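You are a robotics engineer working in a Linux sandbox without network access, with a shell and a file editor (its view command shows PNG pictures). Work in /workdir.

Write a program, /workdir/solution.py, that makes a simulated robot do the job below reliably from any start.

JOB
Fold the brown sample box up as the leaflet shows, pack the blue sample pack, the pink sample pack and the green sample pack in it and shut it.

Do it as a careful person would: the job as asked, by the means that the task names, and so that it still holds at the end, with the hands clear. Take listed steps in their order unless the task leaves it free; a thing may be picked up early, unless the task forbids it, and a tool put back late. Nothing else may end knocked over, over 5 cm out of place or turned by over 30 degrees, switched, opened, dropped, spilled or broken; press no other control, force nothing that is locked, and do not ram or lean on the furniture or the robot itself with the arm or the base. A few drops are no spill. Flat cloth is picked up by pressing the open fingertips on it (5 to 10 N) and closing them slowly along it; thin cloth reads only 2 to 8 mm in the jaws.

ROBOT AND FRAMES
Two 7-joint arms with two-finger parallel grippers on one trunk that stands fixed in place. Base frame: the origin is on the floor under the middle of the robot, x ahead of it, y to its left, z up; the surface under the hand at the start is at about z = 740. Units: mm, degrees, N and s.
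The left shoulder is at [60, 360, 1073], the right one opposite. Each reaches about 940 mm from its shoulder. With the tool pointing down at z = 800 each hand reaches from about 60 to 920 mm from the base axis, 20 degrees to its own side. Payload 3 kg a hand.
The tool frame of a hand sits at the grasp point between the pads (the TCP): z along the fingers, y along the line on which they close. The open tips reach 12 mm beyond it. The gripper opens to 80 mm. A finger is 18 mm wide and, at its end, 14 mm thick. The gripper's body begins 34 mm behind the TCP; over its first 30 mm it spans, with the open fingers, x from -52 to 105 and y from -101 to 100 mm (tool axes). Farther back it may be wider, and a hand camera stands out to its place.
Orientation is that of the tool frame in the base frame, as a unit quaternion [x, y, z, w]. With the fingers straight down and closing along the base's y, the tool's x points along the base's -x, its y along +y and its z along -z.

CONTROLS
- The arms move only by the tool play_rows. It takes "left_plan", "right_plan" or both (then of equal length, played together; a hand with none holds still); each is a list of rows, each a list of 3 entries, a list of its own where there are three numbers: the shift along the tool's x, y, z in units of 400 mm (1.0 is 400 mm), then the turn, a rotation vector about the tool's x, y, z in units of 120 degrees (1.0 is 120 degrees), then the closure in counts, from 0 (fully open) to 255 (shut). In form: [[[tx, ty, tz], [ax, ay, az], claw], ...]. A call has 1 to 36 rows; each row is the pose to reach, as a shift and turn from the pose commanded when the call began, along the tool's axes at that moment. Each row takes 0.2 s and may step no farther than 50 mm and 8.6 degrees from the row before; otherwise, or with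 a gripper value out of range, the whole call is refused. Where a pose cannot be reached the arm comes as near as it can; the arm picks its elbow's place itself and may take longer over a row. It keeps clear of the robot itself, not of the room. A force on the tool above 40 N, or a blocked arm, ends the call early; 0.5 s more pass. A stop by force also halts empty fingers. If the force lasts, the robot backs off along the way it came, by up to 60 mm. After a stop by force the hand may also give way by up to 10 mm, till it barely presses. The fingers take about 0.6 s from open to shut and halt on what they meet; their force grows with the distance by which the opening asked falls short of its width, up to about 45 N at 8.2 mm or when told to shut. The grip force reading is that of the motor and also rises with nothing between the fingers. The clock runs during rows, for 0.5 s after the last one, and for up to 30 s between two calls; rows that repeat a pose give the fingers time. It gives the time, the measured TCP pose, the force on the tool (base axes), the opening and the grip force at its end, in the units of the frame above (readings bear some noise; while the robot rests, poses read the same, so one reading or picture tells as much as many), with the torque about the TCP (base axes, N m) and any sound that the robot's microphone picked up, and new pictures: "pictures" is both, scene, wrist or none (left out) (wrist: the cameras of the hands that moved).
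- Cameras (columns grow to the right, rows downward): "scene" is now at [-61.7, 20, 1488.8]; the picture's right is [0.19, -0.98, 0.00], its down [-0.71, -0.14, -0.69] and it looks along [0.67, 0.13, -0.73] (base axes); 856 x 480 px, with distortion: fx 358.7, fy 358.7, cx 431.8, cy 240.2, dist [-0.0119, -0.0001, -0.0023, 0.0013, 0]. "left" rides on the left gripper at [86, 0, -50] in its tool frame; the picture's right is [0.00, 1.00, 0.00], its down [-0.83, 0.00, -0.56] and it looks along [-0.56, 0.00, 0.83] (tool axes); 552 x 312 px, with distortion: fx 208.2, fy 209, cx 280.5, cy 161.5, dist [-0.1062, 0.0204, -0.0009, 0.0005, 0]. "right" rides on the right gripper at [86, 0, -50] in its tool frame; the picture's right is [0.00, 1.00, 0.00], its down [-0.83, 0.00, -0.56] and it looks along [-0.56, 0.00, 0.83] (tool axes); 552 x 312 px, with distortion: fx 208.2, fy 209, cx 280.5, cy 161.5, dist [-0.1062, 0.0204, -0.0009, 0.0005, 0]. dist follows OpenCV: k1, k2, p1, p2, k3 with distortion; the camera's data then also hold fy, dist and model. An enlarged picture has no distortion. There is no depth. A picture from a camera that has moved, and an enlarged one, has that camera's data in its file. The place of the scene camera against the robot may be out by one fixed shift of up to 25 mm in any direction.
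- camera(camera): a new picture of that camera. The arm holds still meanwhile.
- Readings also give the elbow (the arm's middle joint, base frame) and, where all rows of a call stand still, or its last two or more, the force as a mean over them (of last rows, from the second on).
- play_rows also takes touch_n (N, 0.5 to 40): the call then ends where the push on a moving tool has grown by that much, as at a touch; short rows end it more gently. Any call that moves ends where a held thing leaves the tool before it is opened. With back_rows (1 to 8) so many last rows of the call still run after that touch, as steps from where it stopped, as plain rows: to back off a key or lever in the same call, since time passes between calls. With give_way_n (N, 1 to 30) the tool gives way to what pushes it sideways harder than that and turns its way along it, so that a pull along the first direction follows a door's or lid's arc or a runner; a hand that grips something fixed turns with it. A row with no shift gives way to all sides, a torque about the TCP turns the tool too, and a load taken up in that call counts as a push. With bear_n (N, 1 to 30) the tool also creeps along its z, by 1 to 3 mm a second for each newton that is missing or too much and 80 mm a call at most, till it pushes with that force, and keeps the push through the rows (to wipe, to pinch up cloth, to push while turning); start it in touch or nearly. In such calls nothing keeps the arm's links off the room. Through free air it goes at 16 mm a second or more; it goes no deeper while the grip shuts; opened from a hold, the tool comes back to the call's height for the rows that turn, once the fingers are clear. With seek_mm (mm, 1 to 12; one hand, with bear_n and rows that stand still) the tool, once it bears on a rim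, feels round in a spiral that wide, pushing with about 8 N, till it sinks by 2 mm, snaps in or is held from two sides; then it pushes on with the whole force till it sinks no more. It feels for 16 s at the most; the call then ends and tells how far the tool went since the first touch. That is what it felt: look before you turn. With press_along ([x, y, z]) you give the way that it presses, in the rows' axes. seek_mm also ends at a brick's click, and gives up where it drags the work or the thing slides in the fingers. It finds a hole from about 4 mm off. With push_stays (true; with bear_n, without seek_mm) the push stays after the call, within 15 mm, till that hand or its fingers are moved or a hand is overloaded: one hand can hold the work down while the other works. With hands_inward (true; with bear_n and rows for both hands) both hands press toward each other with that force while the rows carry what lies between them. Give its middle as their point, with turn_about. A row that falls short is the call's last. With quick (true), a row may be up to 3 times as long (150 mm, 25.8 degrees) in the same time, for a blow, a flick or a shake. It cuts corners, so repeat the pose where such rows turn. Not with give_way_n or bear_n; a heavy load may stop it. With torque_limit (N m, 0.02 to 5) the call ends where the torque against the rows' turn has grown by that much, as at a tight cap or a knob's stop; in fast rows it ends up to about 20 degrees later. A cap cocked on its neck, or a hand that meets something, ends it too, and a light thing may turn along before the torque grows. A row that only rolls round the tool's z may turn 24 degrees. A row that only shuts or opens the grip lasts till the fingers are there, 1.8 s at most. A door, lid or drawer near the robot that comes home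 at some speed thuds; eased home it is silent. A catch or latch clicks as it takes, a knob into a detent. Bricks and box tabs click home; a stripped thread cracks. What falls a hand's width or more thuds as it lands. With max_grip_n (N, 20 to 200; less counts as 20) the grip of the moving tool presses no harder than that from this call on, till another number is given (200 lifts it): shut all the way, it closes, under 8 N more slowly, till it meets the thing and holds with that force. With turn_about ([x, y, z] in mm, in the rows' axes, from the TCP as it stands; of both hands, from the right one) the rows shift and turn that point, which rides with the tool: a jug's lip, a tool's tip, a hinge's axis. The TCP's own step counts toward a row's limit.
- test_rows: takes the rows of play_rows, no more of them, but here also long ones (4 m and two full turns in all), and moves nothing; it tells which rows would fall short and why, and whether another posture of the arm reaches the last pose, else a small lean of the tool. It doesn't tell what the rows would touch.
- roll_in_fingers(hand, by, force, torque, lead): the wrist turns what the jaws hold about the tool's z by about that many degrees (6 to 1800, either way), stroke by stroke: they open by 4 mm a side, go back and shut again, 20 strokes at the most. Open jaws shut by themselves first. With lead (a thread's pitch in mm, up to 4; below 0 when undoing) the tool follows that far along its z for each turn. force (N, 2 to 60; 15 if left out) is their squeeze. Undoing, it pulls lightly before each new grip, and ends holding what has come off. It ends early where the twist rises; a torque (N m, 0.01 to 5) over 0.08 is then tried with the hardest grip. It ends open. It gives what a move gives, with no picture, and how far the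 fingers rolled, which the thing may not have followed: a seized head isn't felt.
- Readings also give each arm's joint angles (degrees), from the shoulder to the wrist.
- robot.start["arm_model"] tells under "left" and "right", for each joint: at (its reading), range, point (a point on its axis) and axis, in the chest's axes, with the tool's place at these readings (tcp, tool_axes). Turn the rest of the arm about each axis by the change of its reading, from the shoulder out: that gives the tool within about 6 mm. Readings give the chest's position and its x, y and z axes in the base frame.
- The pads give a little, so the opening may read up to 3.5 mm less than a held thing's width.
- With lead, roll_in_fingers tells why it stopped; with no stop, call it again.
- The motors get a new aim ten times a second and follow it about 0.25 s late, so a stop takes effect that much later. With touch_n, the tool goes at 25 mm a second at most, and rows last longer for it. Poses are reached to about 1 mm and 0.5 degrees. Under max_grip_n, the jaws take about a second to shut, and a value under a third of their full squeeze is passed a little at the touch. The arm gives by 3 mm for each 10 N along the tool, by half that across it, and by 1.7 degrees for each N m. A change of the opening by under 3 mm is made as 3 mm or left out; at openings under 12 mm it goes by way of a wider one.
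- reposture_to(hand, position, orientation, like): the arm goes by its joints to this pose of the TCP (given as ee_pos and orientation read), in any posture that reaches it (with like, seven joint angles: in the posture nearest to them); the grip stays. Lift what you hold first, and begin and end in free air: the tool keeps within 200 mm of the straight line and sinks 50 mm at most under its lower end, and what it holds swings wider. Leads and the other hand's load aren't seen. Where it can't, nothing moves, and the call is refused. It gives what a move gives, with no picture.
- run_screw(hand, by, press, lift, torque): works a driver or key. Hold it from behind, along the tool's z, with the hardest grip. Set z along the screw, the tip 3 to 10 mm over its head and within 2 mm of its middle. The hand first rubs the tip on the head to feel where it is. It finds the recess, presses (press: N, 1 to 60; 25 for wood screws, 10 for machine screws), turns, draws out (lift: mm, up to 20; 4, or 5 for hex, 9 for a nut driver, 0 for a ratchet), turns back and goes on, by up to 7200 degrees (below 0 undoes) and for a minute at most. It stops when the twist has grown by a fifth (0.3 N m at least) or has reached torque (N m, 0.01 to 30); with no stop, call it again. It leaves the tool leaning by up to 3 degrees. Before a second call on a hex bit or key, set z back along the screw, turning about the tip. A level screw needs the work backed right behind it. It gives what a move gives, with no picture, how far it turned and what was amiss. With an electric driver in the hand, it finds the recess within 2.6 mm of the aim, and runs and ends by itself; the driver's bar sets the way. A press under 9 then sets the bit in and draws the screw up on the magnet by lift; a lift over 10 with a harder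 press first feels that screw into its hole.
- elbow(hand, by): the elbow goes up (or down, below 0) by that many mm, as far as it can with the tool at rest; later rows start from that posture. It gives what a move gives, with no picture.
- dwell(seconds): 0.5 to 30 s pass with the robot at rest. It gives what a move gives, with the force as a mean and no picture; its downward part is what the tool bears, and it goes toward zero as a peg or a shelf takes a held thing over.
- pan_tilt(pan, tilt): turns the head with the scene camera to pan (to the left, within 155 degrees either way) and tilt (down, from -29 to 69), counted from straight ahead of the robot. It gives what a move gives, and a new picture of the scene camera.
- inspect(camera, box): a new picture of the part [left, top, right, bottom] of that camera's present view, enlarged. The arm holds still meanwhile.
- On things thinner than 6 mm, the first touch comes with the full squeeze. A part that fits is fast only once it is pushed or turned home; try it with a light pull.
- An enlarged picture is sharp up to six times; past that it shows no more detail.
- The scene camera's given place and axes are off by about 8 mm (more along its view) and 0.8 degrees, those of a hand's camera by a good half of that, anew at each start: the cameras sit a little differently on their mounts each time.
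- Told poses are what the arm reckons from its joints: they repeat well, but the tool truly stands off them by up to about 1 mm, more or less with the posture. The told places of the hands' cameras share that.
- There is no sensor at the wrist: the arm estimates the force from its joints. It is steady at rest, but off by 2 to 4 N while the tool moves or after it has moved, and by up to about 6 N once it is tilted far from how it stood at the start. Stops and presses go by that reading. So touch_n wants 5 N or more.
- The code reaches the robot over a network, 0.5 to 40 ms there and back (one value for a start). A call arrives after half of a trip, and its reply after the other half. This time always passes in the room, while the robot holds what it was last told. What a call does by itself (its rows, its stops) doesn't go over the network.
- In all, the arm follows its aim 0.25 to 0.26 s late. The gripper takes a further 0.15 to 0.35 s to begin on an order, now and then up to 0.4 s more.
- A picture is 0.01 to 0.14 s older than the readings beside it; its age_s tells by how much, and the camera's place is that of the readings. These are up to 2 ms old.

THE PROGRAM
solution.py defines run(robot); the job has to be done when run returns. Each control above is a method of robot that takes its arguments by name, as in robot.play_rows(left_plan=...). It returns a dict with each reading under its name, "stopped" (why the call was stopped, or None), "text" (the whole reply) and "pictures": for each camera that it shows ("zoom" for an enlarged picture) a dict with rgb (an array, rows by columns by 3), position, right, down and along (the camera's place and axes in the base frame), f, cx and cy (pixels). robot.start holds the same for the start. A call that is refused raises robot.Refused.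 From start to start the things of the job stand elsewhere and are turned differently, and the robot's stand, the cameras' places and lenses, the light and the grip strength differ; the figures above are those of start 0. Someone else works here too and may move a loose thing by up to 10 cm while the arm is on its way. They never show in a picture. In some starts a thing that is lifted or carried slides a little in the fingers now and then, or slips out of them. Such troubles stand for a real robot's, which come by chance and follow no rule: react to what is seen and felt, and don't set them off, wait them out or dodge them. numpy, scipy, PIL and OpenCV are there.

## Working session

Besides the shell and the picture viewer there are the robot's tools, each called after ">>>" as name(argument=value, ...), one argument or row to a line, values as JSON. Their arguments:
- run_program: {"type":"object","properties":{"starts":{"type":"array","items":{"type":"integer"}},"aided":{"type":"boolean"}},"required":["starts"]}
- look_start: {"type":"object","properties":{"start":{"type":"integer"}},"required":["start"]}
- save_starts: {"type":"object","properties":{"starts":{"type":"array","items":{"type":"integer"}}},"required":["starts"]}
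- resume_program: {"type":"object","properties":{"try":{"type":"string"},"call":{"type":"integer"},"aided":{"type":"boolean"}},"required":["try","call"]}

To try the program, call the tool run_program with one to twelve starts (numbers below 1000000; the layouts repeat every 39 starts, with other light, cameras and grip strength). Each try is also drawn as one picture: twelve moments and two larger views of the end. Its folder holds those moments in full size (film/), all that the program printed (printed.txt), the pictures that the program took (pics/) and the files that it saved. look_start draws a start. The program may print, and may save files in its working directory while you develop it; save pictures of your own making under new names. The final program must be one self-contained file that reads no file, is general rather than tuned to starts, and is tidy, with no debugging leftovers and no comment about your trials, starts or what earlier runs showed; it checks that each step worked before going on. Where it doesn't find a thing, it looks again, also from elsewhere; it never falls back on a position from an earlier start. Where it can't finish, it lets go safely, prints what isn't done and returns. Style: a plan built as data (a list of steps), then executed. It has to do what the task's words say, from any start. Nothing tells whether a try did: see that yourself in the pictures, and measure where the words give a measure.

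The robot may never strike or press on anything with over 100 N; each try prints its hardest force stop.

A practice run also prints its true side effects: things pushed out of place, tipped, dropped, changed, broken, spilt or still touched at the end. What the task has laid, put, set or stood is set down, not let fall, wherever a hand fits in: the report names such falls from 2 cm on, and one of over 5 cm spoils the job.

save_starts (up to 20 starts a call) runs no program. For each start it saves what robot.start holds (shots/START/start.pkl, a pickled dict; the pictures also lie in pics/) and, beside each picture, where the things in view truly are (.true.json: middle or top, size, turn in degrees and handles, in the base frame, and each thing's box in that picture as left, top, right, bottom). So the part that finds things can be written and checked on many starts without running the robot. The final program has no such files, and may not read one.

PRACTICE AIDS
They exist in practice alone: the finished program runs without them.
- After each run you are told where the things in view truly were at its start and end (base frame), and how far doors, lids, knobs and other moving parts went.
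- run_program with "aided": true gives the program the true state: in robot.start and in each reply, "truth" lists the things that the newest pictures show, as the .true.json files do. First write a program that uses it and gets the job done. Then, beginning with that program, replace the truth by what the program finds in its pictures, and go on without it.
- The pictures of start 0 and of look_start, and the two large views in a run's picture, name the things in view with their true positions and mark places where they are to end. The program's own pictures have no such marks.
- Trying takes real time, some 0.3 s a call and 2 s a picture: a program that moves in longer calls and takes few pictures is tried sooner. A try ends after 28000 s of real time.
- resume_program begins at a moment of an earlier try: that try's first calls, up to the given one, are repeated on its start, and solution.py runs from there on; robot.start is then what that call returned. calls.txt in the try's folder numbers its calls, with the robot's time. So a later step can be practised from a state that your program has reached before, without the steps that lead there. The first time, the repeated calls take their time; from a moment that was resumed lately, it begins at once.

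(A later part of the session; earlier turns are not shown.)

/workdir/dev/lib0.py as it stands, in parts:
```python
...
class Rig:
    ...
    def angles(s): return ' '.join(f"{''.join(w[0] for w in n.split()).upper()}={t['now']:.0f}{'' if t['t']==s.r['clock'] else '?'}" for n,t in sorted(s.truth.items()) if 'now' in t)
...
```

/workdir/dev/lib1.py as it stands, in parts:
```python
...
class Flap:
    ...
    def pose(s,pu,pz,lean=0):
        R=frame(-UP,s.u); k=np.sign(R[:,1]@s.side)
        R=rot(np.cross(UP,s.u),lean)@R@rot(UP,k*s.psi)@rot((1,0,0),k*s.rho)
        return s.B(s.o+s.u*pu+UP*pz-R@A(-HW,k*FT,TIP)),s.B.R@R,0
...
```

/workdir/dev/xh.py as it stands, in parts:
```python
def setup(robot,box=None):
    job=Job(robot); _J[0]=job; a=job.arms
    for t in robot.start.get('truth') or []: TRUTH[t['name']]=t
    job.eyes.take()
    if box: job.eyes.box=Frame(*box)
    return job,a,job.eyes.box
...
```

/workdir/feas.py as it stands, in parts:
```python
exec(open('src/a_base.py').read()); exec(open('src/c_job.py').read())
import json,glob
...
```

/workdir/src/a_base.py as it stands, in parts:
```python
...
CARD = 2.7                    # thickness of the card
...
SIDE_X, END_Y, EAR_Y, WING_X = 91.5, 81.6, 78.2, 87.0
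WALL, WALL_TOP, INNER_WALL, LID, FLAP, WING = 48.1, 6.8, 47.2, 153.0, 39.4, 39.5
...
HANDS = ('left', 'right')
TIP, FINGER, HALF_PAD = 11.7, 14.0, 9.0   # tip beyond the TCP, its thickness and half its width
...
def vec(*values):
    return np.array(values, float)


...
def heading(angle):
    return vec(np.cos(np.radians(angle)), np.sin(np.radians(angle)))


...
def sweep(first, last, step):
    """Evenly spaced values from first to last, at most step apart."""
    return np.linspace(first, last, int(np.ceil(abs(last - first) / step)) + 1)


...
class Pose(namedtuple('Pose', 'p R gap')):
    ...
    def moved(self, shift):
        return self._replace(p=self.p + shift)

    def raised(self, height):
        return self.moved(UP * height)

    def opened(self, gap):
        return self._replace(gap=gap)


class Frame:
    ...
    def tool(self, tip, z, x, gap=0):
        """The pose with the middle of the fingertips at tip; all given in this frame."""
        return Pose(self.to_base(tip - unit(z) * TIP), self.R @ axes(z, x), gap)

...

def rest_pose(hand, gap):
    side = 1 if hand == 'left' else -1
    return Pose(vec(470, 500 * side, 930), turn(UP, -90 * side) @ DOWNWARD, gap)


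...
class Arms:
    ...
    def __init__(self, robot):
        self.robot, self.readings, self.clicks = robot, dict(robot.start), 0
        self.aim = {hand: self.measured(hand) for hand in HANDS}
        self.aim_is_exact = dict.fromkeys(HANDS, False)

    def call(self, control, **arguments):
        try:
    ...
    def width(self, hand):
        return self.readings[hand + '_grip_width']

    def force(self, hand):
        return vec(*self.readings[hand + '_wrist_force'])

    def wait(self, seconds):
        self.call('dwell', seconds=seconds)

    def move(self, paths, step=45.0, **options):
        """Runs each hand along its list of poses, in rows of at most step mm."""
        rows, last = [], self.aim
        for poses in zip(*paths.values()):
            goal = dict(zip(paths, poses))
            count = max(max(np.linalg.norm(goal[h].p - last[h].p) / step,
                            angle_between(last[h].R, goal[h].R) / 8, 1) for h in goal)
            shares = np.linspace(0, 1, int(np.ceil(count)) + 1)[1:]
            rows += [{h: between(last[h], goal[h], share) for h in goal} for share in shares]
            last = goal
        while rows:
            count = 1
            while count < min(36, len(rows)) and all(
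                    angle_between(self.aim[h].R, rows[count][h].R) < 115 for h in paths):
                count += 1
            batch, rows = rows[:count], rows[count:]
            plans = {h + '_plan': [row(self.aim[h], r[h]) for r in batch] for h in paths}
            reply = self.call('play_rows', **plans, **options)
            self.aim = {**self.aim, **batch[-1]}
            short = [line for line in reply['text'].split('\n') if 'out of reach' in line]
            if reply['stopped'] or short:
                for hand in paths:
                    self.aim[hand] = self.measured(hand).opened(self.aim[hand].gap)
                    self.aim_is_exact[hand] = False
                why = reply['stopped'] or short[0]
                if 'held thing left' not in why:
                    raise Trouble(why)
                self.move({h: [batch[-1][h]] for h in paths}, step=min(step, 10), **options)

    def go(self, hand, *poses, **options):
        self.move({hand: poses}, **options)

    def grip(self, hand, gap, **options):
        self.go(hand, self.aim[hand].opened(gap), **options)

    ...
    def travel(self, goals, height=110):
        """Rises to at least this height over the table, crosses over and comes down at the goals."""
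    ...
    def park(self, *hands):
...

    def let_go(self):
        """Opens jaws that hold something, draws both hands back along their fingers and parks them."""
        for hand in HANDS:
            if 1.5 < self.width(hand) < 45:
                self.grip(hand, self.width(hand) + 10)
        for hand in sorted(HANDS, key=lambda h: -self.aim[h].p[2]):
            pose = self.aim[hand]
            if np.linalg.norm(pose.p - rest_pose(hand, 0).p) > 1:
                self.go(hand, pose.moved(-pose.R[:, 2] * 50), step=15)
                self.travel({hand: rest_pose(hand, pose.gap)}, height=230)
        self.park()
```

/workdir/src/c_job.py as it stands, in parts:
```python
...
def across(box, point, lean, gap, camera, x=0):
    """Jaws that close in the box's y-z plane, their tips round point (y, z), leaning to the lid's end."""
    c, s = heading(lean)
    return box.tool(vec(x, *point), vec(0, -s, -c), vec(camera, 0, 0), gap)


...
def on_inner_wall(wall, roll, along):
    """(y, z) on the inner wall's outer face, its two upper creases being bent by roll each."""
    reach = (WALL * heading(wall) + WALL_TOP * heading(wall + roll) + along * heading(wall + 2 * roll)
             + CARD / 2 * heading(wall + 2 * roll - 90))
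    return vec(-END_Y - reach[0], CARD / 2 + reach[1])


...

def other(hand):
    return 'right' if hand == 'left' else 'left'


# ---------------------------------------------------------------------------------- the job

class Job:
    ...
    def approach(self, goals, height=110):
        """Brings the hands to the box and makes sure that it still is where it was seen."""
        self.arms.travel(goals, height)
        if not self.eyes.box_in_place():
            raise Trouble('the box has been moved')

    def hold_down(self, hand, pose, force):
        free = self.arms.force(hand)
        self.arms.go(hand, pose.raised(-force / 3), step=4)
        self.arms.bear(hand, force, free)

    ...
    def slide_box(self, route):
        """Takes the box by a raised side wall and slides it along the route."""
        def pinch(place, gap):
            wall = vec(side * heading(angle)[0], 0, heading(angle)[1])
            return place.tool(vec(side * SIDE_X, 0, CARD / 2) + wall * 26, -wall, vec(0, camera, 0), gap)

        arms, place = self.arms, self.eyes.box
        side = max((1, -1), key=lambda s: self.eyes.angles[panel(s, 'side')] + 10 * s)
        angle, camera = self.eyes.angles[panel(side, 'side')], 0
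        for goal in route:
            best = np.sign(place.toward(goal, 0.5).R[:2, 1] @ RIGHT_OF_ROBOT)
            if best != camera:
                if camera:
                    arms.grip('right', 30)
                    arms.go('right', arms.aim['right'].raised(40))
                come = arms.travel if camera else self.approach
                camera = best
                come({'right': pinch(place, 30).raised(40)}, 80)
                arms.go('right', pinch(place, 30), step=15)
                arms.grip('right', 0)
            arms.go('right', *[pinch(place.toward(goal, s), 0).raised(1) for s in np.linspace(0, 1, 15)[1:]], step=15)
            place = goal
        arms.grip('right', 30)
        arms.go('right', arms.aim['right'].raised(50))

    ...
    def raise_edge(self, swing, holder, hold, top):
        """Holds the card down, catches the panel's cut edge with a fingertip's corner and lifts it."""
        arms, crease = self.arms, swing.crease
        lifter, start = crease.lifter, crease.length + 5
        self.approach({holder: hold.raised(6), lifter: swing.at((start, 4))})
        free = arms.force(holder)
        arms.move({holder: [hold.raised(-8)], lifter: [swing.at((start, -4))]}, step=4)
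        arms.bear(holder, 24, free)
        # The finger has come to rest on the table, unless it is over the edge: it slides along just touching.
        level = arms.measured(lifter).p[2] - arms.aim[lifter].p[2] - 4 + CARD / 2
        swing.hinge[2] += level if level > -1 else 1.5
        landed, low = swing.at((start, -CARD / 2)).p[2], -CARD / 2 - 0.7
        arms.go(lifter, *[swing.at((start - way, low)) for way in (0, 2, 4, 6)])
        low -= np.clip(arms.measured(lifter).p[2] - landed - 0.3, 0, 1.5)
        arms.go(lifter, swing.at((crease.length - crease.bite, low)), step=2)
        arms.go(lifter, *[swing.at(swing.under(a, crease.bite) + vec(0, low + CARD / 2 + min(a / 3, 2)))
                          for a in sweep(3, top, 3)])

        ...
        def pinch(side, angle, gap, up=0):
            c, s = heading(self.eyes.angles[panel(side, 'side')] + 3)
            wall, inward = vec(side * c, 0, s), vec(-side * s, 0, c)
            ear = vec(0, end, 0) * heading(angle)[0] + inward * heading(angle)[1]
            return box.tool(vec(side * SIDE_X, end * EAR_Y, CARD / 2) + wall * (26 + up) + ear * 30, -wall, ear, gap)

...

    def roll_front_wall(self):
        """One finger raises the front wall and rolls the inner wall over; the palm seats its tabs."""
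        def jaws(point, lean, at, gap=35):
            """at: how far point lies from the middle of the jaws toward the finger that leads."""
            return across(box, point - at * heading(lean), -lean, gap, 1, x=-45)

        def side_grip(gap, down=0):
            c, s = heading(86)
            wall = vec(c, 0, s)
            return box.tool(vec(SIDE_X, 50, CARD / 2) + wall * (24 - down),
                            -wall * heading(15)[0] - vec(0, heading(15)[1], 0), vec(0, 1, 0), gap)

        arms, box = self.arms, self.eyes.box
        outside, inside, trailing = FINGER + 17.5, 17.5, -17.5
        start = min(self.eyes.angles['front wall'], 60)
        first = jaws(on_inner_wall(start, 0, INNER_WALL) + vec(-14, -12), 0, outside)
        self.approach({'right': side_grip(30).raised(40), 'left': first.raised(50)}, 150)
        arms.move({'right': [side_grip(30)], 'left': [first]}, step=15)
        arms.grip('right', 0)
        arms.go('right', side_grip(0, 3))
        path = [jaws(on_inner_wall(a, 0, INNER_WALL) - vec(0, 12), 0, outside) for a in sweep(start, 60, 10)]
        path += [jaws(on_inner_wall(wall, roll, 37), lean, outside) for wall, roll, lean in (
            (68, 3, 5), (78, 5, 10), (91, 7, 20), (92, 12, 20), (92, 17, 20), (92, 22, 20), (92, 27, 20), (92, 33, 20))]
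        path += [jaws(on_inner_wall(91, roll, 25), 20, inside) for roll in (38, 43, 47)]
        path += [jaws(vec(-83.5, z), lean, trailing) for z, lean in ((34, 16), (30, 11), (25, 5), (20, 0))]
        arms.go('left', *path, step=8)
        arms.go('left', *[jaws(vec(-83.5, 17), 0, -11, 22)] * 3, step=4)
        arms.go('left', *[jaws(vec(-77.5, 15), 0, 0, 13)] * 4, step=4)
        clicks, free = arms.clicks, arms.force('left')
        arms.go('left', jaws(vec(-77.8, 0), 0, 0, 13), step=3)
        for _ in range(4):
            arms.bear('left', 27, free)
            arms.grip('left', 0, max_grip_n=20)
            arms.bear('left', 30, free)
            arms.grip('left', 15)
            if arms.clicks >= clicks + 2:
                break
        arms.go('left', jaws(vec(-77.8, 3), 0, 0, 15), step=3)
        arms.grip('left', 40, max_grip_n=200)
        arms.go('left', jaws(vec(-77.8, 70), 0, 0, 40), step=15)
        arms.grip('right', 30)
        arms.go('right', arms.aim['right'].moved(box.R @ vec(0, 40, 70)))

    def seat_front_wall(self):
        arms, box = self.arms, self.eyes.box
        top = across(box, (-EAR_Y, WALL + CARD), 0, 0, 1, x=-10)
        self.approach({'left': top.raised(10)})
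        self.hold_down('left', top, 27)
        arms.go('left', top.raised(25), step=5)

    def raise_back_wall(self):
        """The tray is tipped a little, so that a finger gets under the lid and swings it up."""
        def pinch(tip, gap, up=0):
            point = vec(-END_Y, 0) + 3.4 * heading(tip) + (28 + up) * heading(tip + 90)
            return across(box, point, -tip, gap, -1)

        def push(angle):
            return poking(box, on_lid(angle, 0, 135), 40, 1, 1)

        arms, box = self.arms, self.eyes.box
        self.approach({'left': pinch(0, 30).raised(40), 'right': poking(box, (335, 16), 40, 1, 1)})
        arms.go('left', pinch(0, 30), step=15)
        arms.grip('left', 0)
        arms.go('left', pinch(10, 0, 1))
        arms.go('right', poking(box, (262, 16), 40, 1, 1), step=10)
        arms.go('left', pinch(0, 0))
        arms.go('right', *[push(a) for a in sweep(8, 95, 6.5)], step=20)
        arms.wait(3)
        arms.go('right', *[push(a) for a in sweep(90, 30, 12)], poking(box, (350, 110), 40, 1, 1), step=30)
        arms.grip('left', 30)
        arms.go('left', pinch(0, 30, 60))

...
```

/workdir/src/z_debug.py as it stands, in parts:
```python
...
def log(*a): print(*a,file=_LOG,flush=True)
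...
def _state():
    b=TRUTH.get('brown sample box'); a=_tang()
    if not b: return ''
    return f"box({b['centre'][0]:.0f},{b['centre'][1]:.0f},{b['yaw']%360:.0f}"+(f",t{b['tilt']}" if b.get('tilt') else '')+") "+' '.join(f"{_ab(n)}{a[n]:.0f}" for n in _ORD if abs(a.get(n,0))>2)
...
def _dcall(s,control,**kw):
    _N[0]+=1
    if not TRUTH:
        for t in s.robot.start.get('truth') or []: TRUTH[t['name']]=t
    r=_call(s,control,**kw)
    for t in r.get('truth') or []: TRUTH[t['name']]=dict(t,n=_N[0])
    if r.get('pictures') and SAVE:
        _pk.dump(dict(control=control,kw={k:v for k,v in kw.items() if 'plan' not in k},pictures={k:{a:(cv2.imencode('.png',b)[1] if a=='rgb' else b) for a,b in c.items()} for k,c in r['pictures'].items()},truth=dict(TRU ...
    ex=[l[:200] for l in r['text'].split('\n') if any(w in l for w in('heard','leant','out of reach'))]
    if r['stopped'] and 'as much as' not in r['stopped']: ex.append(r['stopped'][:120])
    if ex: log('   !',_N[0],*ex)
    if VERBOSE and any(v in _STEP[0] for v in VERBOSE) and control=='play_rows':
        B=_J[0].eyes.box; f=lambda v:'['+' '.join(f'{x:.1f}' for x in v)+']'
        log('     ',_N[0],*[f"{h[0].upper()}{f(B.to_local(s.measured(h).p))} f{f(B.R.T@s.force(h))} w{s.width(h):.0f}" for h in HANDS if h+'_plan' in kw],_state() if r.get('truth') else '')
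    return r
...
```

```bash
cd /workdir; ./L 1 200
```

```text
== /workdir/runs/063_start30
   ! 1 stopped in row 3 (left hand): the held thing left the tool; the commanded pose is now the measured one
      1 L[-46.0 -80.0 21.4] f[-0.4 1.1 1.2] w13 box(528,-39,180) NS88 FS88 NBE80 FBE80 FW90 WT64 IW111
      2 L[-45.1 -80.0 20.8] f[-2.3 0.5 1.6] w13 box(528,-39,180) NS88 FS88 NBE80 FBE80 FW90 WT64 IW111
      3 L[-45.4 -80.2 20.8] f[-2.8 -2.2 0.9] w9 box(528,-40,180) NS88 FS88 NBE80 FBE80 FW90 WT64 IW116
      4 L[-45.5 -80.1 20.6] f[1.9 -6.1 16.6] w9 box(528,-41,180) NS88 FS88 NBE80 FBE80 FW90 WT64 IW116
open with bear_n
      5 L[-45.4 -77.8 18.5] f[4.8 -4.9 26.2] w15 box(528,-40,180) NS88 FS88 NBE80 FBE80 FW90 WT70 IW103
shut
      6 L[-45.7 -78.9 18.3] f[4.5 -7.2 25.9] w12 box(528,-40,180) NS88 FS88 NBE80 FBE80 FW90 WT70 IW106
open with bear_n
      7 L[-45.7 -77.4 18.3] f[3.8 -4.6 23.4] w15 box(528,-40,180) NS88 FS88 NBE80 FBE80 FW90 WT70 IW106
shut
      8 L[-46.2 -78.9 18.4] f[3.5 -6.3 24.2] w12 box(528,-41,179) NS88 FS88 NBE80 FBE80 FW90 WT70 IW106
open with bear_n
      9 L[-46.4 -77.5 18.3] f[1.0 -4.4 25.5] w15 box(528,-41,179) NS88 FS88 NBE80 FBE80 FW90 WT69 IW107
shut
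      10 L[-46.3 -78.8 18.4] f[0.6 -5.0 26.4] w12 box(528,-41,179) NS88 FS88 NBE80 FBE80 FW90 WT70 IW106
open with bear_n
      11 L[-46.6 -77.7 18.3] f[0.2 -3.2 23.7] w15 box(528,-41,179) NS88 FS88 NBE80 FBE80 FW90 WT70 IW107
      12 L[-46.6 -77.6 18.3] f[0.1 -3.1 23.4] w15 box(528,-41,179) NS88 FS88 NBE80 FBE80 FW90 WT70 IW107
      13 L[-45.0 -79.0 19.8] f[-1.3 2.0 -0.4] w15 box(528,-39,180) NS88 FS88 NBE80 FBE80 FW89 WT68 IW105
      14 L[-45.0 -79.3 20.1] f[-0.7 2.5 0.6] w40 box(528,-39,180) NS87 FS87 NBE80 FBE80 FW88 WT59 IW98
      15 L[-44.5 -79.9 79.6] f[1.1 -0.7 -0.8] w40 box(530,-41,179) NS86 FS79 NBE80 FBE80 FW52 WT40 IW66
```

```bash
cd /workdir; sed -i 's/ w{s.width(h):.0f}" for h/ w{s.width(h):.1f} g{s.readings[h+"_gripper_force"]:.0f}" for h/' src/z_debug.py; sed -i "s/s.readings\[h+\"_gripper_force\"\]/s.readings[h+'_gripper_force']/" src/z_debug.py; cat > dev/x1.py <<'E'
def exp(robot):
    job,arms,box=setup(robot,(529,-41,179.3))
    def jaws(point, lean, at, gap=35): return across(box, point - at * heading(lean), -lean, gap, 1, x=-45)
    arms.aim['left']=arms.aim['left'].opened(13); arms.aim['right']=arms.aim['right'].opened(0)
    free=arms.force('left')
    arms.go('left', *[jaws(vec(-78.3, 10), 0, 0, 8.5)]*4, step=3)
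    for z in (6,3,0,-3,-5):
        arms.go('left', jaws(vec(-78.3, z), 0, 0, 8.5), step=3)
    arms.wait(2); log(_state(),arms.force('left'))
    log('open with bear_n'); arms.go('left',*[arms.aim['left'].opened(15)]*6,bear_n=25)
    arms.go('left',arms.aim['left'].raised(12),step=3)
    arms.grip('left',40)
    arms.go('left',arms.aim['left'].raised(60),step=15)
E
./mx b_truth dev/x1.py
```

```text
(no output)
```

>>> resume_program(
  try="060_start30",
  call=161,
  aided=true,
)

```text
start 30: the program ran to its end; ended at 286 s after 11 calls; force stops 0; side effects: sample box right side is still touched; picture: runs/064_start30/film.png
truly, at the start (base frame, mm): brown sample box middle [572.0, -144.0, 741.0], turned 167.0 degrees; blue sample pack middle [436.0, 266.0, 749.0], turned 95.0 degrees; brown sample box inside top [572.0, -146.0, 743.0], turned 167.0 degrees; pink sample pack middle [534.0, 167.0, 749.0], turned -6.0 degrees; green sample pack middle [673.0, 184.0, 749.0], turned -93.0 degrees; brown sample box right side middle [459.0, -119.0, 741.0], turned to 0.0 degrees (shut 90.0, open 0.0); brown sample box back wall middle [549.0, -248.0, 741.0], turned to -0.0 degrees (shut 90.0, open 0.0); brown sample box right back ear middle [436.0, -221.0, 741.0], turned to 0.0 degrees (shut 90.0, open 0.0); brown sample box front wall middle [596.0, -41.0, 741.0], turned to -0.0 degrees (shut 90.0, open 0.0); brown sample box right front ear middle [483.0, -14.0, 741.0], turned to -0.0 degrees (shut 90.0, open 0.0); brown sample box left side middle [685.0, -170.0, 741.0], turned to 0.0 degrees (shut 90.0, open 0.0); brown sample box wall top middle [602.0, -15.0, 741.0], turned to -0.0 degrees (shut 90.0, open 0.0); brown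 sample box left back ear middle [662.0, -273.0, 741.0], turned to 0.0 degrees (shut 90.0, open 0.0); brown sample box lid middle [527.0, -346.0, 741.0], turned to 0.0 degrees (shut 90.0, open 0.0); brown sample box right lid wing middle [423.0, -325.0, 741.0], turned to 0.0 degrees (shut 90.0, open 0.0); brown sample box inner wall middle [608.0, 12.0, 741.0], turned to 0.0 degrees (shut 90.0, open 0.0)
truly, at the end (base frame, mm): brown sample box middle [530.0, -43.0, 744.0], turned 179.0 degrees; blue sample pack middle [436.0, 266.0, 749.0], turned 95.0 degrees; brown sample box inside top [530.0, -44.0, 746.0], turned 179.0 degrees; pink sample pack middle [537.0, 239.0, 749.0], turned 90.0 degrees; green sample pack middle [683.0, 189.0, 749.0], turned -90.0 degrees; brown sample box right back ear middle [462.0, -124.0, 767.0], turned to 79.5 degrees (shut 90.0, open 0.0); brown sample box wall top middle [530.0, 36.0, 793.0], turned to 81.1 degrees (shut 90.0, open 0.0); brown sample box right side middle [438.0, -41.0, 766.0], turned to 88.7 degrees (shut 90.0, open 0.0); brown sample box inner wall middle [531.0, 32.0, 770.0], turned to 97.9 degrees (shut 90.0, open 0.0); brown sample box front wall middle [531.0, 39.0, 769.0], turned to 89.5 degrees (shut 90.0, open 0.0); brown sample box left side middle [622.0, -45.0, 771.0], turned to 88.9 degrees (shut 90.0, open 0.0); brown sample box back wall middle [528.0, -148.0, 745.0], turned to 0.6 degrees (shut 90.0, open 0.0); brown sample box right lid wing middle [421.0, -250.0, 742.0], turned to 0.2 degrees (shut 90.0, open 0.0); brown sample box left back ear middle [593.0, -127.0, 771.0], turned to 79.7 degrees (shut 90.0, open 0.0); brown sample box lid middle [526.0, -249.0, 746.0], turned to -0.0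 degrees (shut 90.0, open 0.0); leaflet middle [891.0, -52.0, 873.0], turned -96.0 degrees
truly, parts that move: brown sample box right side turns from 90 (shut) to 0 (open) degrees: 0 at the start, 0 to 88.8 on the way, 88.7 at the end; brown sample box back wall turns from 90 (shut) to 0 (open) degrees: -0 at the start, -0 to 0.6 on the way, 0.6 at the end; brown sample box right back ear turns from 90 (shut) to 0 (open) degrees: 0 at the start, 0 to 79.6 on the way, 79.5 at the end; brown sample box front wall turns from 90 (shut) to 0 (open) degrees: -0 at the start, -0 to 90.5 on the way, 89.5 at the end; brown sample box right front ear turns from 90 (shut) to 0 (open) degrees: -0 at the start, -0 to -0 on the way, -0 at the end; brown sample box left side turns from 90 (shut) to 0 (open) degrees: 0 at the start, 0 to 88.9 on the way, 88.9 at the end; brown sample box wall top turns from 90 (shut) to 0 (open) degrees: -0 at the start, -0 to 81.2 on the way, 81.1 at the end; brown sample box left back ear turns from 90 (shut) to 0 (open) degrees: 0 at the start, 0 to 79.8 on the way, 79.7 at the end
```

```bash
cd /workdir; ./L 1 200
```

```text
== /workdir/runs/064_start30
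      1 L[-46.2 -79.3 22.2] f[-0.5 3.3 3.0] w9.3 g2 box(529,-40,180) NS88 FS88 NBE80 FBE80 FW90 WT65 IW115
      2 L[-46.3 -79.2 19.3] f[0.4 1.9 4.8] w9.3 g3 box(528,-40,180) NS88 FS88 NBE80 FBE80 FW90 WT64 IW115
      3 L[-46.5 -79.2 19.1] f[2.3 1.2 13.4] w9.5 g3 box(528,-40,180) NS88 FS88 NBE80 FBE80 FW90 WT64 IW115
      4 L[-46.6 -79.1 18.9] f[4.8 -0.0 17.6] w9.6 g3 box(528,-40,180) NS88 FS88 NBE80 FBE80 FW90 WT66 IW113
      5 L[-46.7 -78.9 18.5] f[6.4 -1.6 24.4] w10.0 g4 box(528,-40,180) NS88 FS88 NBE80 FBE80 FW90 WT70 IW109
      6 L[-46.8 -78.7 18.1] f[7.5 -2.8 28.4] w10.3 g5 box(528,-40,180) NS88 FS88 NBE80 FBE80 FW90 WT74 IW105
   ! 7 heard: click, click
box(528,-40,180) NS89 FS89 NBE80 FBE80 FW90 WT80 IW99 [-6.9  2.4 26.9]
open with bear_n
      8 L[-47.0 -77.3 17.1] f[3.5 0.9 24.5] w15.4 g0 box(528,-41,180) NS89 FS89 NBE80 FBE80 FW90 WT81 IW98
      9 L[-46.0 -79.8 17.7] f[0.2 2.1 2.3] w15.4 g0 box(528,-41,180) NS89 FS89 NBE80 FBE80 FW89 WT81 IW98
      10 L[-45.5 -80.1 17.7] f[-0.8 1.3 2.8] w39.4 g0 box(528,-41,180) NS89 FS89 NBE80 FBE80 FW89 WT81 IW98
      11 L[-45.6 -80.3 76.4] f[1.3 0.6 -1.1] w39.4 g0 box(530,-43,179,t2) NS89 FS89 NBE80 FBE80 FW90 WT81 IW98
```

```bash
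cd /workdir; python3 - <<'E'
s=open('src/c_job.py').read()
a=s.index("        arms.go('left', *[jaws(vec(-77.5, 15), 0, 0, 13)] * 4, step=4)")
b=s.index("    def seat_front_wall")
s=s[:a]+'''        # The jaws only guide the inner wall: squeezed, it could not slide down.
        arms.go('left', *[jaws(vec(-78.3, 12), 0, 0, 8.5)] * 4, jaws(vec(-78.3, 4), 0, 0, 8.5), step=4)
        clicks = arms.clicks
        for _ in range(3):
            arms.go('left', *[arms.aim['left']] * 18, bear_n=30)
            if arms.clicks >= clicks + 2:
                break
        arms.go('left', arms.aim['left'].raised(14), step=3)
        arms.grip('left', 40)
        arms.go('left', arms.aim['left'].raised(65), step=15)
        arms.grip('right', 30)
        arms.go('right', arms.aim['right'].moved(box.R @ vec(0, 40, 70)))

'''+s[b:]
s=s.replace("c, s = heading(86)","c, s = heading(87)")
s=s.replace("""        arms.grip('right', 0)
        arms.go('right', side_grip(0, 3))""","""        arms.grip('right', 0)
        arms.holder = 'right'
        arms.go('right', side_grip(0, 3))""")
s=s.replace("""        free = self.arms.force(hand)
        self.arms.go(hand, pose.raised(-force / 3), step=4)""","""        free, self.arms.holder = self.arms.force(hand), hand
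        self.arms.go(hand, pose.raised(-force / 3), step=4)""")
s=s.replace("        free = arms.force(holder)\n","        free, arms.holder = arms.force(holder), holder\n")
s=s.replace("""        arms.grip('left', 0)
        arms.go('left', pinch(10, 0, 1))""","""        arms.grip('left', 0)
        arms.holder = 'left'
        arms.go('left', pinch(10, 0, 1))""")
open('src/c_job.py','w').write(s)
s=open('src/a_base.py').read()
s=s.replace("""        self.aim_is_exact = dict.fromkeys(HANDS, False)
""","""        self.aim_is_exact = dict.fromkeys(HANDS, False)
        self.holder = 'right'     # the hand that steadies the work
""")
s=s.replace("""            short = [line""","""            if 'bear_n' in options:
                self.aim_is_exact.update(dict.fromkeys(paths, False))
            short = [line""")
a=s.index("    def let_go")
s=s[:a]+'''    def let_go(self):
        """Draws the hands back along their fingers, the steadying one last, and parks them."""
        busy = [h for h in (other(self.holder), self.holder) if np.linalg.norm(self.aim[h].p - rest_pose(h, 0).p) > 1]
        for hand in busy:
            if 1.5 < self.width(hand) < 30:
                self.grip(hand, min(self.width(hand) + 30, 42))
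            self.go(hand, self.aim[hand].moved(-self.aim[hand].R[:, 2] * 60), step=15)
        for hand in sorted(busy, key=lambda h: -self.aim[h].p[2]):
            self.travel({hand: rest_pose(hand, self.aim[hand].gap)}, height=230)
        self.park()

'''
s=s.replace('''def rest_pose(''','''def other(hand):
    return 'right' if hand == 'left' else 'left'


def rest_pose(''')
open('src/a_base.py','w').write(s)
s=open('src/c_job.py').read()
s=s.replace('''def other(hand):
    return 'right' if hand == 'left' else 'left'


''','')
open('src/c_job.py','w').write(s)
E
./mk b_truth "VERBOSE=('pack','inner wall','tabs','back ears in','back wall','lid'); FROM=['roll the inner']; SEED={'front wall':21,'near side':79,'far side':78}"
```

```text
(no output)
```

>>> resume_program(
  try="058_start30",
  call=144,
  aided=true,
)

```text
start 30: the program ran to its end; ended at 347 s after 58 calls; force stops 2, the hardest at 49 N; side effects: none; picture: runs/065_start30/film.png
truly, at the start (base frame, mm): brown sample box middle [572.0, -144.0, 741.0], turned 167.0 degrees; blue sample pack middle [436.0, 266.0, 749.0], turned 95.0 degrees; brown sample box inside top [572.0, -146.0, 743.0], turned 167.0 degrees; pink sample pack middle [534.0, 167.0, 749.0], turned -6.0 degrees; green sample pack middle [673.0, 184.0, 749.0], turned -93.0 degrees; brown sample box right side middle [459.0, -119.0, 741.0], turned to 0.0 degrees (shut 90.0, open 0.0); brown sample box back wall middle [549.0, -248.0, 741.0], turned to -0.0 degrees (shut 90.0, open 0.0); brown sample box right back ear middle [436.0, -221.0, 741.0], turned to 0.0 degrees (shut 90.0, open 0.0); brown sample box front wall middle [596.0, -41.0, 741.0], turned to -0.0 degrees (shut 90.0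, open 0.0); brown sample box right front ear middle [483.0, -14.0, 741.0], turned to -0.0 degrees (shut 90.0, open 0.0); brown sample box left side middle [685.0, -170.0, 741.0], turned to 0.0 degrees (shut 90.0, open 0.0); brown sample box wall top middle [602.0, -15.0, 741.0], turned to -0.0 degrees (shut 90.0, open 0.0); brown sample box left back ear middle [662.0, -273.0, 741.0], turned to 0.0 degrees (shut 90.0, open 0.0); brown sample box lid middle [527.0, -346.0, 741.0], turned to 0.0 degrees (shut 90.0, open 0.0); brown sample box right lid wing middle [423.0, -325.0, 741.0], turned to 0.0 degrees (shut 90.0, open 0.0); brown sample box inner wall middle [608.0, 12.0, 741.0], turned to 0.0 degrees (shut 90.0, open 0.0)
truly, at the end (base frame, mm): brown sample box middle [534.0, -42.0, 741.0], turned 179.0 degrees; blue sample pack middle [436.0, 266.0, 749.0], turned 95.0 degrees; brown sample box inside top [534.0, -44.0, 743.0], turned 179.0 degrees; pink sample pack middle [537.0, 239.0, 749.0], turned 90.0 degrees; green sample pack middle [683.0, 189.0, 749.0], turned -90.0 degrees; brown sample box lid flap middle [527.0, -345.0, 742.0], turned to 0.0 degrees (shut 90.0, open 0.0); brown sample box right lid wing middle [423.0, -249.0, 742.0], turned to 0.2 degrees (shut 90.0, open 0.0); brown sample box lid middle [529.0, -249.0, 742.0], turned to -0.0 degrees (shut 90.0, open 0.0); brown sample box left lid wing middle [634.0, -254.0, 742.0], turned to 0.2 degrees (shut 90.0, open 0.0); brown sample box back wall middle [531.0, -148.0, 742.0], turned to 0.0 degrees (shut 90.0, open 0.0); brown sample box right back ear middle [462.0, -124.0, 770.0], turned to 79.5 degrees (shut 90.0, open 0.0); brown sample box left back ear middle [602.0, -127.0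, 770.0], turned to 79.6 degrees (shut 90.0, open 0.0)
truly, parts that move: brown sample box right side turns from 90 (shut) to 0 (open) degrees: 0 at the start, 0 to 88.6 on the way, 78.7 at the end; brown sample box back wall turns from 90 (shut) to 0 (open) degrees: -0 at the start, -0.2 to 0.1 on the way, 0 at the end; brown sample box right back ear turns from 90 (shut) to 0 (open) degrees: 0 at the start, 0 to 79.6 on the way, 79.5 at the end; brown sample box front wall turns from 90 (shut) to 0 (open) degrees: -0 at the start, -0 to 90.6 on the way, 50.4 at the end; brown sample box right front ear turns from 90 (shut) to 0 (open) degrees: -0 at the start, -0 to 94.2 on the way, 79.8 at the end; brown sample box left side turns from 90 (shut) to 0 (open) degrees: 0 at the start, 0 to 88.8 on the way, 78.6 at the end; brown sample box wall top turns from 90 (shut) to 0 (open) degrees: -0 at the start, -0 to 85.3 on the way, 45 at the end; brown sample box left back ear turns from 90 (shut) to 0 (open) degrees: 0 at the start, 0 to 79.9 on the way, 79.6 at the end
roll the inner wall over: stopped in row 27 (left hand): the force on the tool passed its limit at 47 N (the readings are from after the stop); the commanded pose is now the measured one
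roll the inner wall over: stopped in row 27 (left hand): the force on the tool passed its limit at 49 N (the readings are from after the stop); the commanded pose is now the measured one
Not done: roll the inner wall over; click the tabs in; press the back ears in; fold the near wing up; fold the far wing up; fold the flap up; set the tray well on the table; raise the back wall; pack the blue pack; pack the pink pack; make room for the green pack; pack the green pack; shut the lid
```

```bash
cd /workdir; ./L 1 200 | sed 's/NS8. FS8. //; s/NFE.. FFE.. //'
```

```text
== /workdir/runs/065_start30
edge 340 left 452 station 530 -40 box(530,-42,179) NBE80 FBE80  b(99,-306,9,-84) p(-2,-281,9,-89) g(-149,-234,9,-89)
6 t251 roll the inner wall over 
      7 L[-45.3 -222.8 86.2] f[-0.4 -0.1 -0.1] w35.0 g0 R[93.0 52.8 76.7] f[0.6 1.3 -2.1] w30.0 g0 box(530,-42,179) NS79 NBE80 FBE80 FW21
      10 L[-45.8 -222.1 36.6] f[1.4 1.7 -1.0] w35.0 g0 R[93.3 52.7 36.6] f[-0.7 1.4 -1.1] w30.0 g0 box(530,-42,179) NS79 NBE80 FBE80 FW21
      11 R[93.4 53.1 36.9] f[-1.0 1.0 -0.6] w2.8 g24 box(530,-42,179) NS87 NBE80 FBE80 FW21
      12 R[93.4 53.1 36.8] f[-0.2 2.3 7.3] w2.8 g24 box(530,-42,179) NS87 NBE80 FBE80 FW21
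      13 L[-46.2 -67.1 48.9] f[-0.1 2.4 4.8] w35.2 g0 box(531,-44,178) NBE80 FBE80 FW91 WT79 IW36
      14 L[-45.2 -64.5 33.4] f[-0.2 1.2 3.8] w35.5 g1 box(530,-43,178) NBE80 FBE80 FW88 WT84 IW55
      15 L[-44.7 -71.9 29.7] f[2.5 -0.2 4.8] w22.8 g4 box(530,-42,179) NBE80 FBE80 FW89 WT85 IW73
      16 L[-44.8 -74.2 28.8] f[7.8 0.5 28.4] w16.5 g20 box(530,-42,179) NBE80 FBE80 FW90 WT78 IW90
      17 L[-46.6 -76.0 18.4] f[2.9 -2.4 29.1] w13.4 g15 box(530,-42,179) NBE80 FBE80 FW89 WT71 IW103
      18 L[-46.7 -76.0 18.4] f[3.7 -2.6 31.7] w13.2 g14 box(530,-42,179) NBE80 FBE80 FW90 WT71 IW104
      19 L[-46.8 -75.9 18.4] f[2.7 -1.9 29.4] w13.0 g13 box(530,-42,179) NBE80 FBE80 FW90 WT70 IW104
      20 L[-45.6 -77.5 18.6] f[-2.7 3.1 1.4] w12.8 g13 box(529,-41,179) NBE80 FBE80 FW90 WT70 IW105
      21 L[-45.2 -77.9 19.1] f[-0.4 2.4 2.9] w40.0 g1 box(529,-41,179) NBE80 FBE80 FW88 WT68 IW92
      22 L[-45.3 -78.3 82.5] f[-1.2 0.7 -1.0] w39.8 g0 box(529,-40,180) NS87 FS79 NBE80 FBE80 FW51 WT45 IW62
      23 R[93.9 52.4 36.6] f[-1.2 1.4 -1.2] w29.7 g0 box(529,-41,179) NS79 FS79 NBE80 FBE80 FW51 WT45 IW62
      24 R[93.8 93.0 103.5] f[-0.1 -0.1 -2.7] w29.7 g0 box(529,-41,179) NS79 FS79 NBE80 FBE80 FW51 WT45 IW62
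      25 L[69.6 -541.6 178.4] f[-0.1 -0.1 -0.5] w39.8 g0 R[52.0 459.5 189.9] f[1.2 2.1 -0.5] w29.7 g0 box(529,-41,179) NS79 FS79 NBE80 FBE80 FW51 WT45 IW62
28 t295 roll the inner wall over #2 <- box(529,-41,179) NS79 FS79 NBE80 FBE80 FW51 WT45 IW62
      29 L[-45.2 -193.3 128.3] f[0.6 0.3 0.1] w34.8 g0 R[93.6 53.4 76.3] f[1.2 2.0 -1.2] w29.7 g0 box(529,-41,179) NS79 FS79 NBE80 FBE80 FW51 WT45 IW62
      32 L[-45.3 -192.9 79.0] f[0.8 1.2 0.2] w34.8 g0 R[93.6 52.5 36.9] f[1.4 1.0 0.1] w29.7 g0 box(529,-41,179) NS79 FS79 NBE80 FBE80 FW51 WT45 IW62
      33 R[93.4 52.4 37.2] f[1.2 1.1 0.5] w2.8 g24 box(529,-42,179) NS87 FS79 NBE80 FBE80 FW50 WT45 IW62
      34 R[93.4 52.4 37.2] f[2.3 2.3 8.4] w2.8 g24 box(529,-42,179) NS87 FS79 NBE80 FBE80 FW50 WT45 IW62
   ! 35 stopped in row 27 (left hand): the force on the tool passed its limit at 47 N (the readings are from after the stop); th
      35 L[-46.9 -70.5 69.2] f[-0.3 -1.9 4.7] w34.9 g1 box(531,-43,179) NBE80 FBE80 FW52 WT55 IW59
   TROUBLE stopped in row 27 (left hand): the force on the tool passed its limit at 47 N (the readings are from after the stop); the commanded pose is now the measured one
      36 L[-46.0 -87.1 124.5] f[-1.0 1.6 -0.3] w34.8 g0 box(531,-42,179) NS87 FS79 NBE80 FBE80 FW50 WT45 IW60
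      37 R[91.9 53.0 37.3] f[1.5 1.7 0.3] w32.7 g0 box(531,-42,179) NS79 FS79 NBE80 FBE80 FW50 WT45 IW60
      38 R[95.9 69.1 94.7] f[-0.5 2.3 -1.0] w32.7 g0 box(531,-42,179) NS79 FS79 NBE80 FBE80 FW50 WT45 IW60
      39 L[68.6 -541.4 183.1] f[0.1 -0.3 -3.0] w34.8 g0 box(531,-42,179) NS79 FS79 NBE80 FBE80 FW50 WT45 IW60
      40 R[52.3 460.7 192.7] f[1.0 1.8 -1.7] w32.7 g0 box(531,-42,179) NS79 FS79 NBE80 FBE80 FW50 WT45 IW60
43 t321 roll the inner wall over #3 <- box(531,-42,179) NS79 FS79 NBE80 FBE80 FW50 WT45 IW60
      44 L[-45.1 -192.2 129.5] f[2.4 -1.4 0.6] w34.8 g0 R[92.8 52.4 80.1] f[0.8 1.4 0.9] w29.7 g0 box(531,-42,179) NS79 FS79 NBE80 FBE80 FW50 WT45 IW60
      47 L[-45.4 -192.3 79.1] f[-0.7 -0.4 -0.3] w34.8 g0 R[92.8 52.7 39.3] f[0.6 -0.9 -0.4] w29.7 g0 box(531,-42,179) NS79 FS79 NBE80 FBE80 FW50 WT45 IW60
      48 R[92.6 52.8 39.5] f[-0.1 -0.5 -0.4] w2.8 g24 box(532,-42,179) NS87 FS79 NBE80 FBE80 FW50 WT45 IW60
      49 R[92.7 52.8 39.4] f[1.0 0.8 8.2] w2.8 g24 box(532,-42,179) NS87 FS79 NBE80 FBE80 FW50 WT45 IW60
   ! 50 stopped in row 27 (left hand): the force on the tool passed its limit at 49 N (the readings are from after the stop); th
      50 L[-47.0 -70.9 70.0] f[-1.5 -0.5 1.5] w34.9 g0 box(534,-43,178) NBE80 FBE80 FW52 WT54 IW59
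   TROUBLE stopped in row 27 (left hand): the force on the tool passed its limit at 49 N (the readings are from after the stop); the commanded pose is now the measured one
      51 L[-45.3 -87.8 124.9] f[0.0 -2.0 -2.5] w34.8 g0 box(534,-42,179) NS87 FS79 NBE80 FBE80 FW50 WT45 IW59
      52 R[91.5 52.9 38.7] f[0.1 -0.4 -1.0] w32.7 g0 box(534,-42,179) NS79 FS79 NBE80 FBE80 FW50 WT45 IW59
      53 R[95.3 69.2 96.9] f[0.5 1.4 -0.7] w32.7 g0 box(534,-42,179) NS79 FS79 NBE80 FBE80 FW50 WT45 IW59
      54 L[70.2 -542.7 184.4] f[0.6 0.9 -0.9] w34.8 g0 box(534,-42,179) NS79 FS79 NBE80 FBE80 FW50 WT45 IW59
      55 R[54.7 460.1 194.8] f[-0.6 1.1 0.1] w32.7 g0 box(534,-42,179) NS79 FS79 NBE80 FBE80 FW50 WT45 IW59
    FAILED box(534,-42,179) NS79 FS79 NBE80 FBE80 FW50 WT45 IW59  
end 58
```

```bash
cd /workdir; python3 - <<'E'
s=open('src/c_job.py').read()
a=s.index("    def roll_front_wall")
b=s.index("    def seat_front_wall")
s=s[:a]+'''    def roll_front_wall(self):
        """The leading finger raises the front wall and rolls the inner wall over; the palm seats its tabs."""
        def jaws(point, lean, gap, share=0):
            """Point lies at the leading (share 1) or trailing (-1) pad, or between them."""
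            return across(box, point - share * gap / 2 * heading(lean), -lean, gap, 1, x=-45)

        def leading_back(point, lean):
            return jaws(point - FINGER * heading(lean), lean, 44, 1)

        def side_grip(gap, down=0):
            c, s = heading(87)
            wall = vec(c, 0, s)
            return box.tool(vec(SIDE_X, 50, CARD / 2) + wall * (24 - down),
                            -wall * heading(15)[0] - vec(0, heading(15)[1], 0), vec(0, 1, 0), gap)

        arms, box = self.arms, self.eyes.box
        start = min(self.eyes.angles['front wall'], 60)
        if self.eyes.angles['wall top'] < 25:
            path = [leading_back(on_inner_wall(start, 0, INNER_WALL) - vec(14, 12), 0)]
            path += [leading_back(on_inner_wall(a, 0, INNER_WALL) - vec(0, 12), 0) for a in sweep(start, 60, 10)]
            course = [(68, 3, 5), (78, 5, 10), (91, 7, 20)] + [(92, roll, 20) for roll in (12, 17, 22, 27, 33)]
            path += [leading_back(on_inner_wall(wall, roll, 37 + roll / 5), lean) for wall, roll, lean in course]
            path += [jaws(on_inner_wall(91, roll, 36), 20, 44, 1) for roll in (38, 43, 47)]
        else:
            outer_face = [vec(-END_Y - 2, 0) + 41 * heading(180 - a) for a in sweep(start - 14, 90, 8)]
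            path = [jaws(point, 20, 70, -1) for point in outer_face]
            path += [jaws(outer_face[-1], 20, gap, -1) for gap in (62, 53, 44, 44)]
        path += [jaws(vec(-83.5, z), lean, gap, -1) for z, lean, gap in (
            (35, 17, 44), (33, 13, 44), (31, 10, 41), (28, 7, 37), (26, 5, 33), (24, 2, 29), (23, 0, 25),
            (22, 0, 21), (21, 0, 17), (21, 0, 13))]
        self.approach({'right': side_grip(30).raised(40), 'left': path[0].raised(50)}, 150)
        arms.move({'right': [side_grip(30)], 'left': path[:1]}, step=15)
        arms.grip('right', 0)
        arms.holder = 'right'
        arms.go('right', side_grip(0, 3))
        arms.go('left', *path[1:], step=8)
        # Where the tabs scrape on the floor, a firm squeeze lifts them.  After that the jaws only
        # guide the inner wall: squeezed, it could not slide down.
        upright = partial(jaws, vec(-78.3, 20), 0)
        arms.go('left', *[upright(8.5)] * 4)
        for _ in range(4):
            if arms.width('left') < 10.3:
                break
            for gap in (0, 20, 8.5):
                arms.go('left', *[upright(gap)] * 4)
        arms.go('left', jaws(vec(-78.3, 4), 0, 8.5), step=4)
        clicks = arms.clicks
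        for _ in range(3):
            arms.go('left', *[arms.aim['left']] * 18, bear_n=30)
            if arms.clicks >= clicks + 2:
                break
        arms.go('left', arms.aim['left'].raised(14), step=3)
        arms.grip('left', 40)
        arms.go('left', arms.aim['left'].raised(65), step=15)
        arms.grip('right', 30)
        arms.go('right', arms.aim['right'].moved(box.R @ vec(0, 40, 70)))

'''+s[b:]
open('src/c_job.py','w').write(s)
E
./mk b_truth "VERBOSE=('pack','inner wall','tabs','back ears in','back wall','lid'); FROM=['roll the inner']; SEED={'front wall':21,'near side':79,'far side':78}"
```

```text
(no output)
```

>>> resume_program(
  try="058_start30",
  call=144,
  aided=true,
)

```text
start 30: the program ran to its end; ended at 506 s after 136 calls; force stops 0; side effects: none; picture: runs/066_start30/film.png
truly, at the start (base frame, mm): brown sample box middle [572.0, -144.0, 741.0], turned 167.0 degrees; blue sample pack middle [436.0, 266.0, 749.0], turned 95.0 degrees; brown sample box inside top [572.0, -146.0, 743.0], turned 167.0 degrees; pink sample pack middle [534.0, 167.0, 749.0], turned -6.0 degrees; green sample pack middle [673.0, 184.0, 749.0], turned -93.0 degrees; brown sample box right side middle [459.0, -119.0, 741.0], turned to 0.0 degrees (shut 90.0, open 0.0); brown sample box back wall middle [549.0, -248.0, 741.0], turned to -0.0 degrees (shut 90.0, open 0.0); brown sample box right back ear middle [436.0, -221.0, 741.0], turned to 0.0 degrees (shut 90.0, open 0.0); brown sample box front wall middle [596.0, -41.0, 741.0], turned to -0.0 degrees (shut 90.0, open 0.0); brown sample box right front ear middle [483.0, -14.0, 741.0], turned to -0.0 degrees (shut 90.0, open 0.0); brown sample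 box left side middle [685.0, -170.0, 741.0], turned to 0.0 degrees (shut 90.0, open 0.0); brown sample box wall top middle [602.0, -15.0, 741.0], turned to -0.0 degrees (shut 90.0, open 0.0); brown sample box left back ear middle [662.0, -273.0, 741.0], turned to 0.0 degrees (shut 90.0, open 0.0); brown sample box lid middle [527.0, -346.0, 741.0], turned to 0.0 degrees (shut 90.0, open 0.0); brown sample box right lid wing middle [423.0, -325.0, 741.0], turned to 0.0 degrees (shut 90.0, open 0.0); brown sample box inner wall middle [608.0, 12.0, 741.0], turned to 0.0 degrees (shut 90.0, open 0.0)
truly, at the end (base frame, mm): brown sample box middle [535.0, -43.0, 742.0], turned 177.0 degrees; blue sample pack middle [436.0, 266.0, 749.0], turned 95.0 degrees; brown sample box inside top [535.0, -45.0, 743.0], turned 177.0 degrees; pink sample pack middle [537.0, 239.0, 749.0], turned 90.0 degrees; green sample pack middle [683.0, 189.0, 749.0], turned -90.0 degrees; brown sample box lid flap middle [520.0, -337.0, 757.0], turned to 54.3 degrees (shut 90.0, open 0.0); brown sample box right lid wing middle [438.0, -248.0, 760.0], turned to 89.5 degrees (shut 90.0, open 0.0); brown sample box lid middle [525.0, -249.0, 741.0], turned to 0.1 degrees (shut 90.0, open 0.0); brown sample box left lid wing middle [613.0, -257.0, 760.0], turned to 87.0 degrees (shut 90.0, open 0.0); brown sample box back wall middle [530.0, -149.0, 742.0], turned to -0.1 degrees (shut 90.0, open 0.0); brown sample box right back ear middle [466.0, -119.0, 766.0], turned to 88.1 degrees (shut 90.0, open 0.0); brown sample box left back ear middle [596.0, -124.0, 766.0], turned to 90.2 degrees (shut 90.0, open 0.0)
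truly, parts that move: brown sample box right side turns from 90 (shut) to 0 (open) degrees: 0 at the start, 0 to 89 on the way, 88.9 at the end; brown sample box back wall turns from 90 (shut) to 0 (open) degrees: -0 at the start, -0.1 to 0.4 on the way, -0.1 at the end; brown sample box right back ear turns from 90 (shut) to 0 (open) degrees: 0 at the start, 0 to 165.7 on the way, 88.1 at the end; brown sample box front wall turns from 90 (shut) to 0 (open) degrees: -0 at the start, -0 to 90.9 on the way, 89.5 at the end; brown sample box right front ear turns from 90 (shut) to 0 (open) degrees: -0 at the start, -0 to 98.7 on the way, 89.6 at the end; brown sample box left side turns from 90 (shut) to 0 (open) degrees: 0 at the start, 0 to 88.8 on the way, 88.6 at the end; brown sample box wall top turns from 90 (shut) to 0 (open) degrees: -0 at the start, -0 to 80.3 on the way, 78.8 at the end; brown sample box left back ear turns from 90 (shut) to 0 (open) degrees: 0 at the start, 0 to 163.3 on the way, 90.2 at the end
raise the back wall: right hand out of reach, approached as far as the arm can: row 6 (row 6: joint 2, 7 at its end (1 is at the shoulder); short by 3.0 mm and 6.0 degrees)
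raise the back wall: right hand out of reach, approached as far as the arm can: row 6 (row 6: joint 2, 7 at its end (1 is at the shoulder); short by 3.0 mm and 6.0 degrees)
raise the back wall: right hand out of reach, approached as far as the arm can: row 6 (row 6: joint 2, 7 at its end (1 is at the shoulder); short by 3.0 mm and 6.0 degrees)
Not done: raise the back wall; pack the blue pack; pack the pink pack; make room for the green pack; pack the green pack; shut the lid
```

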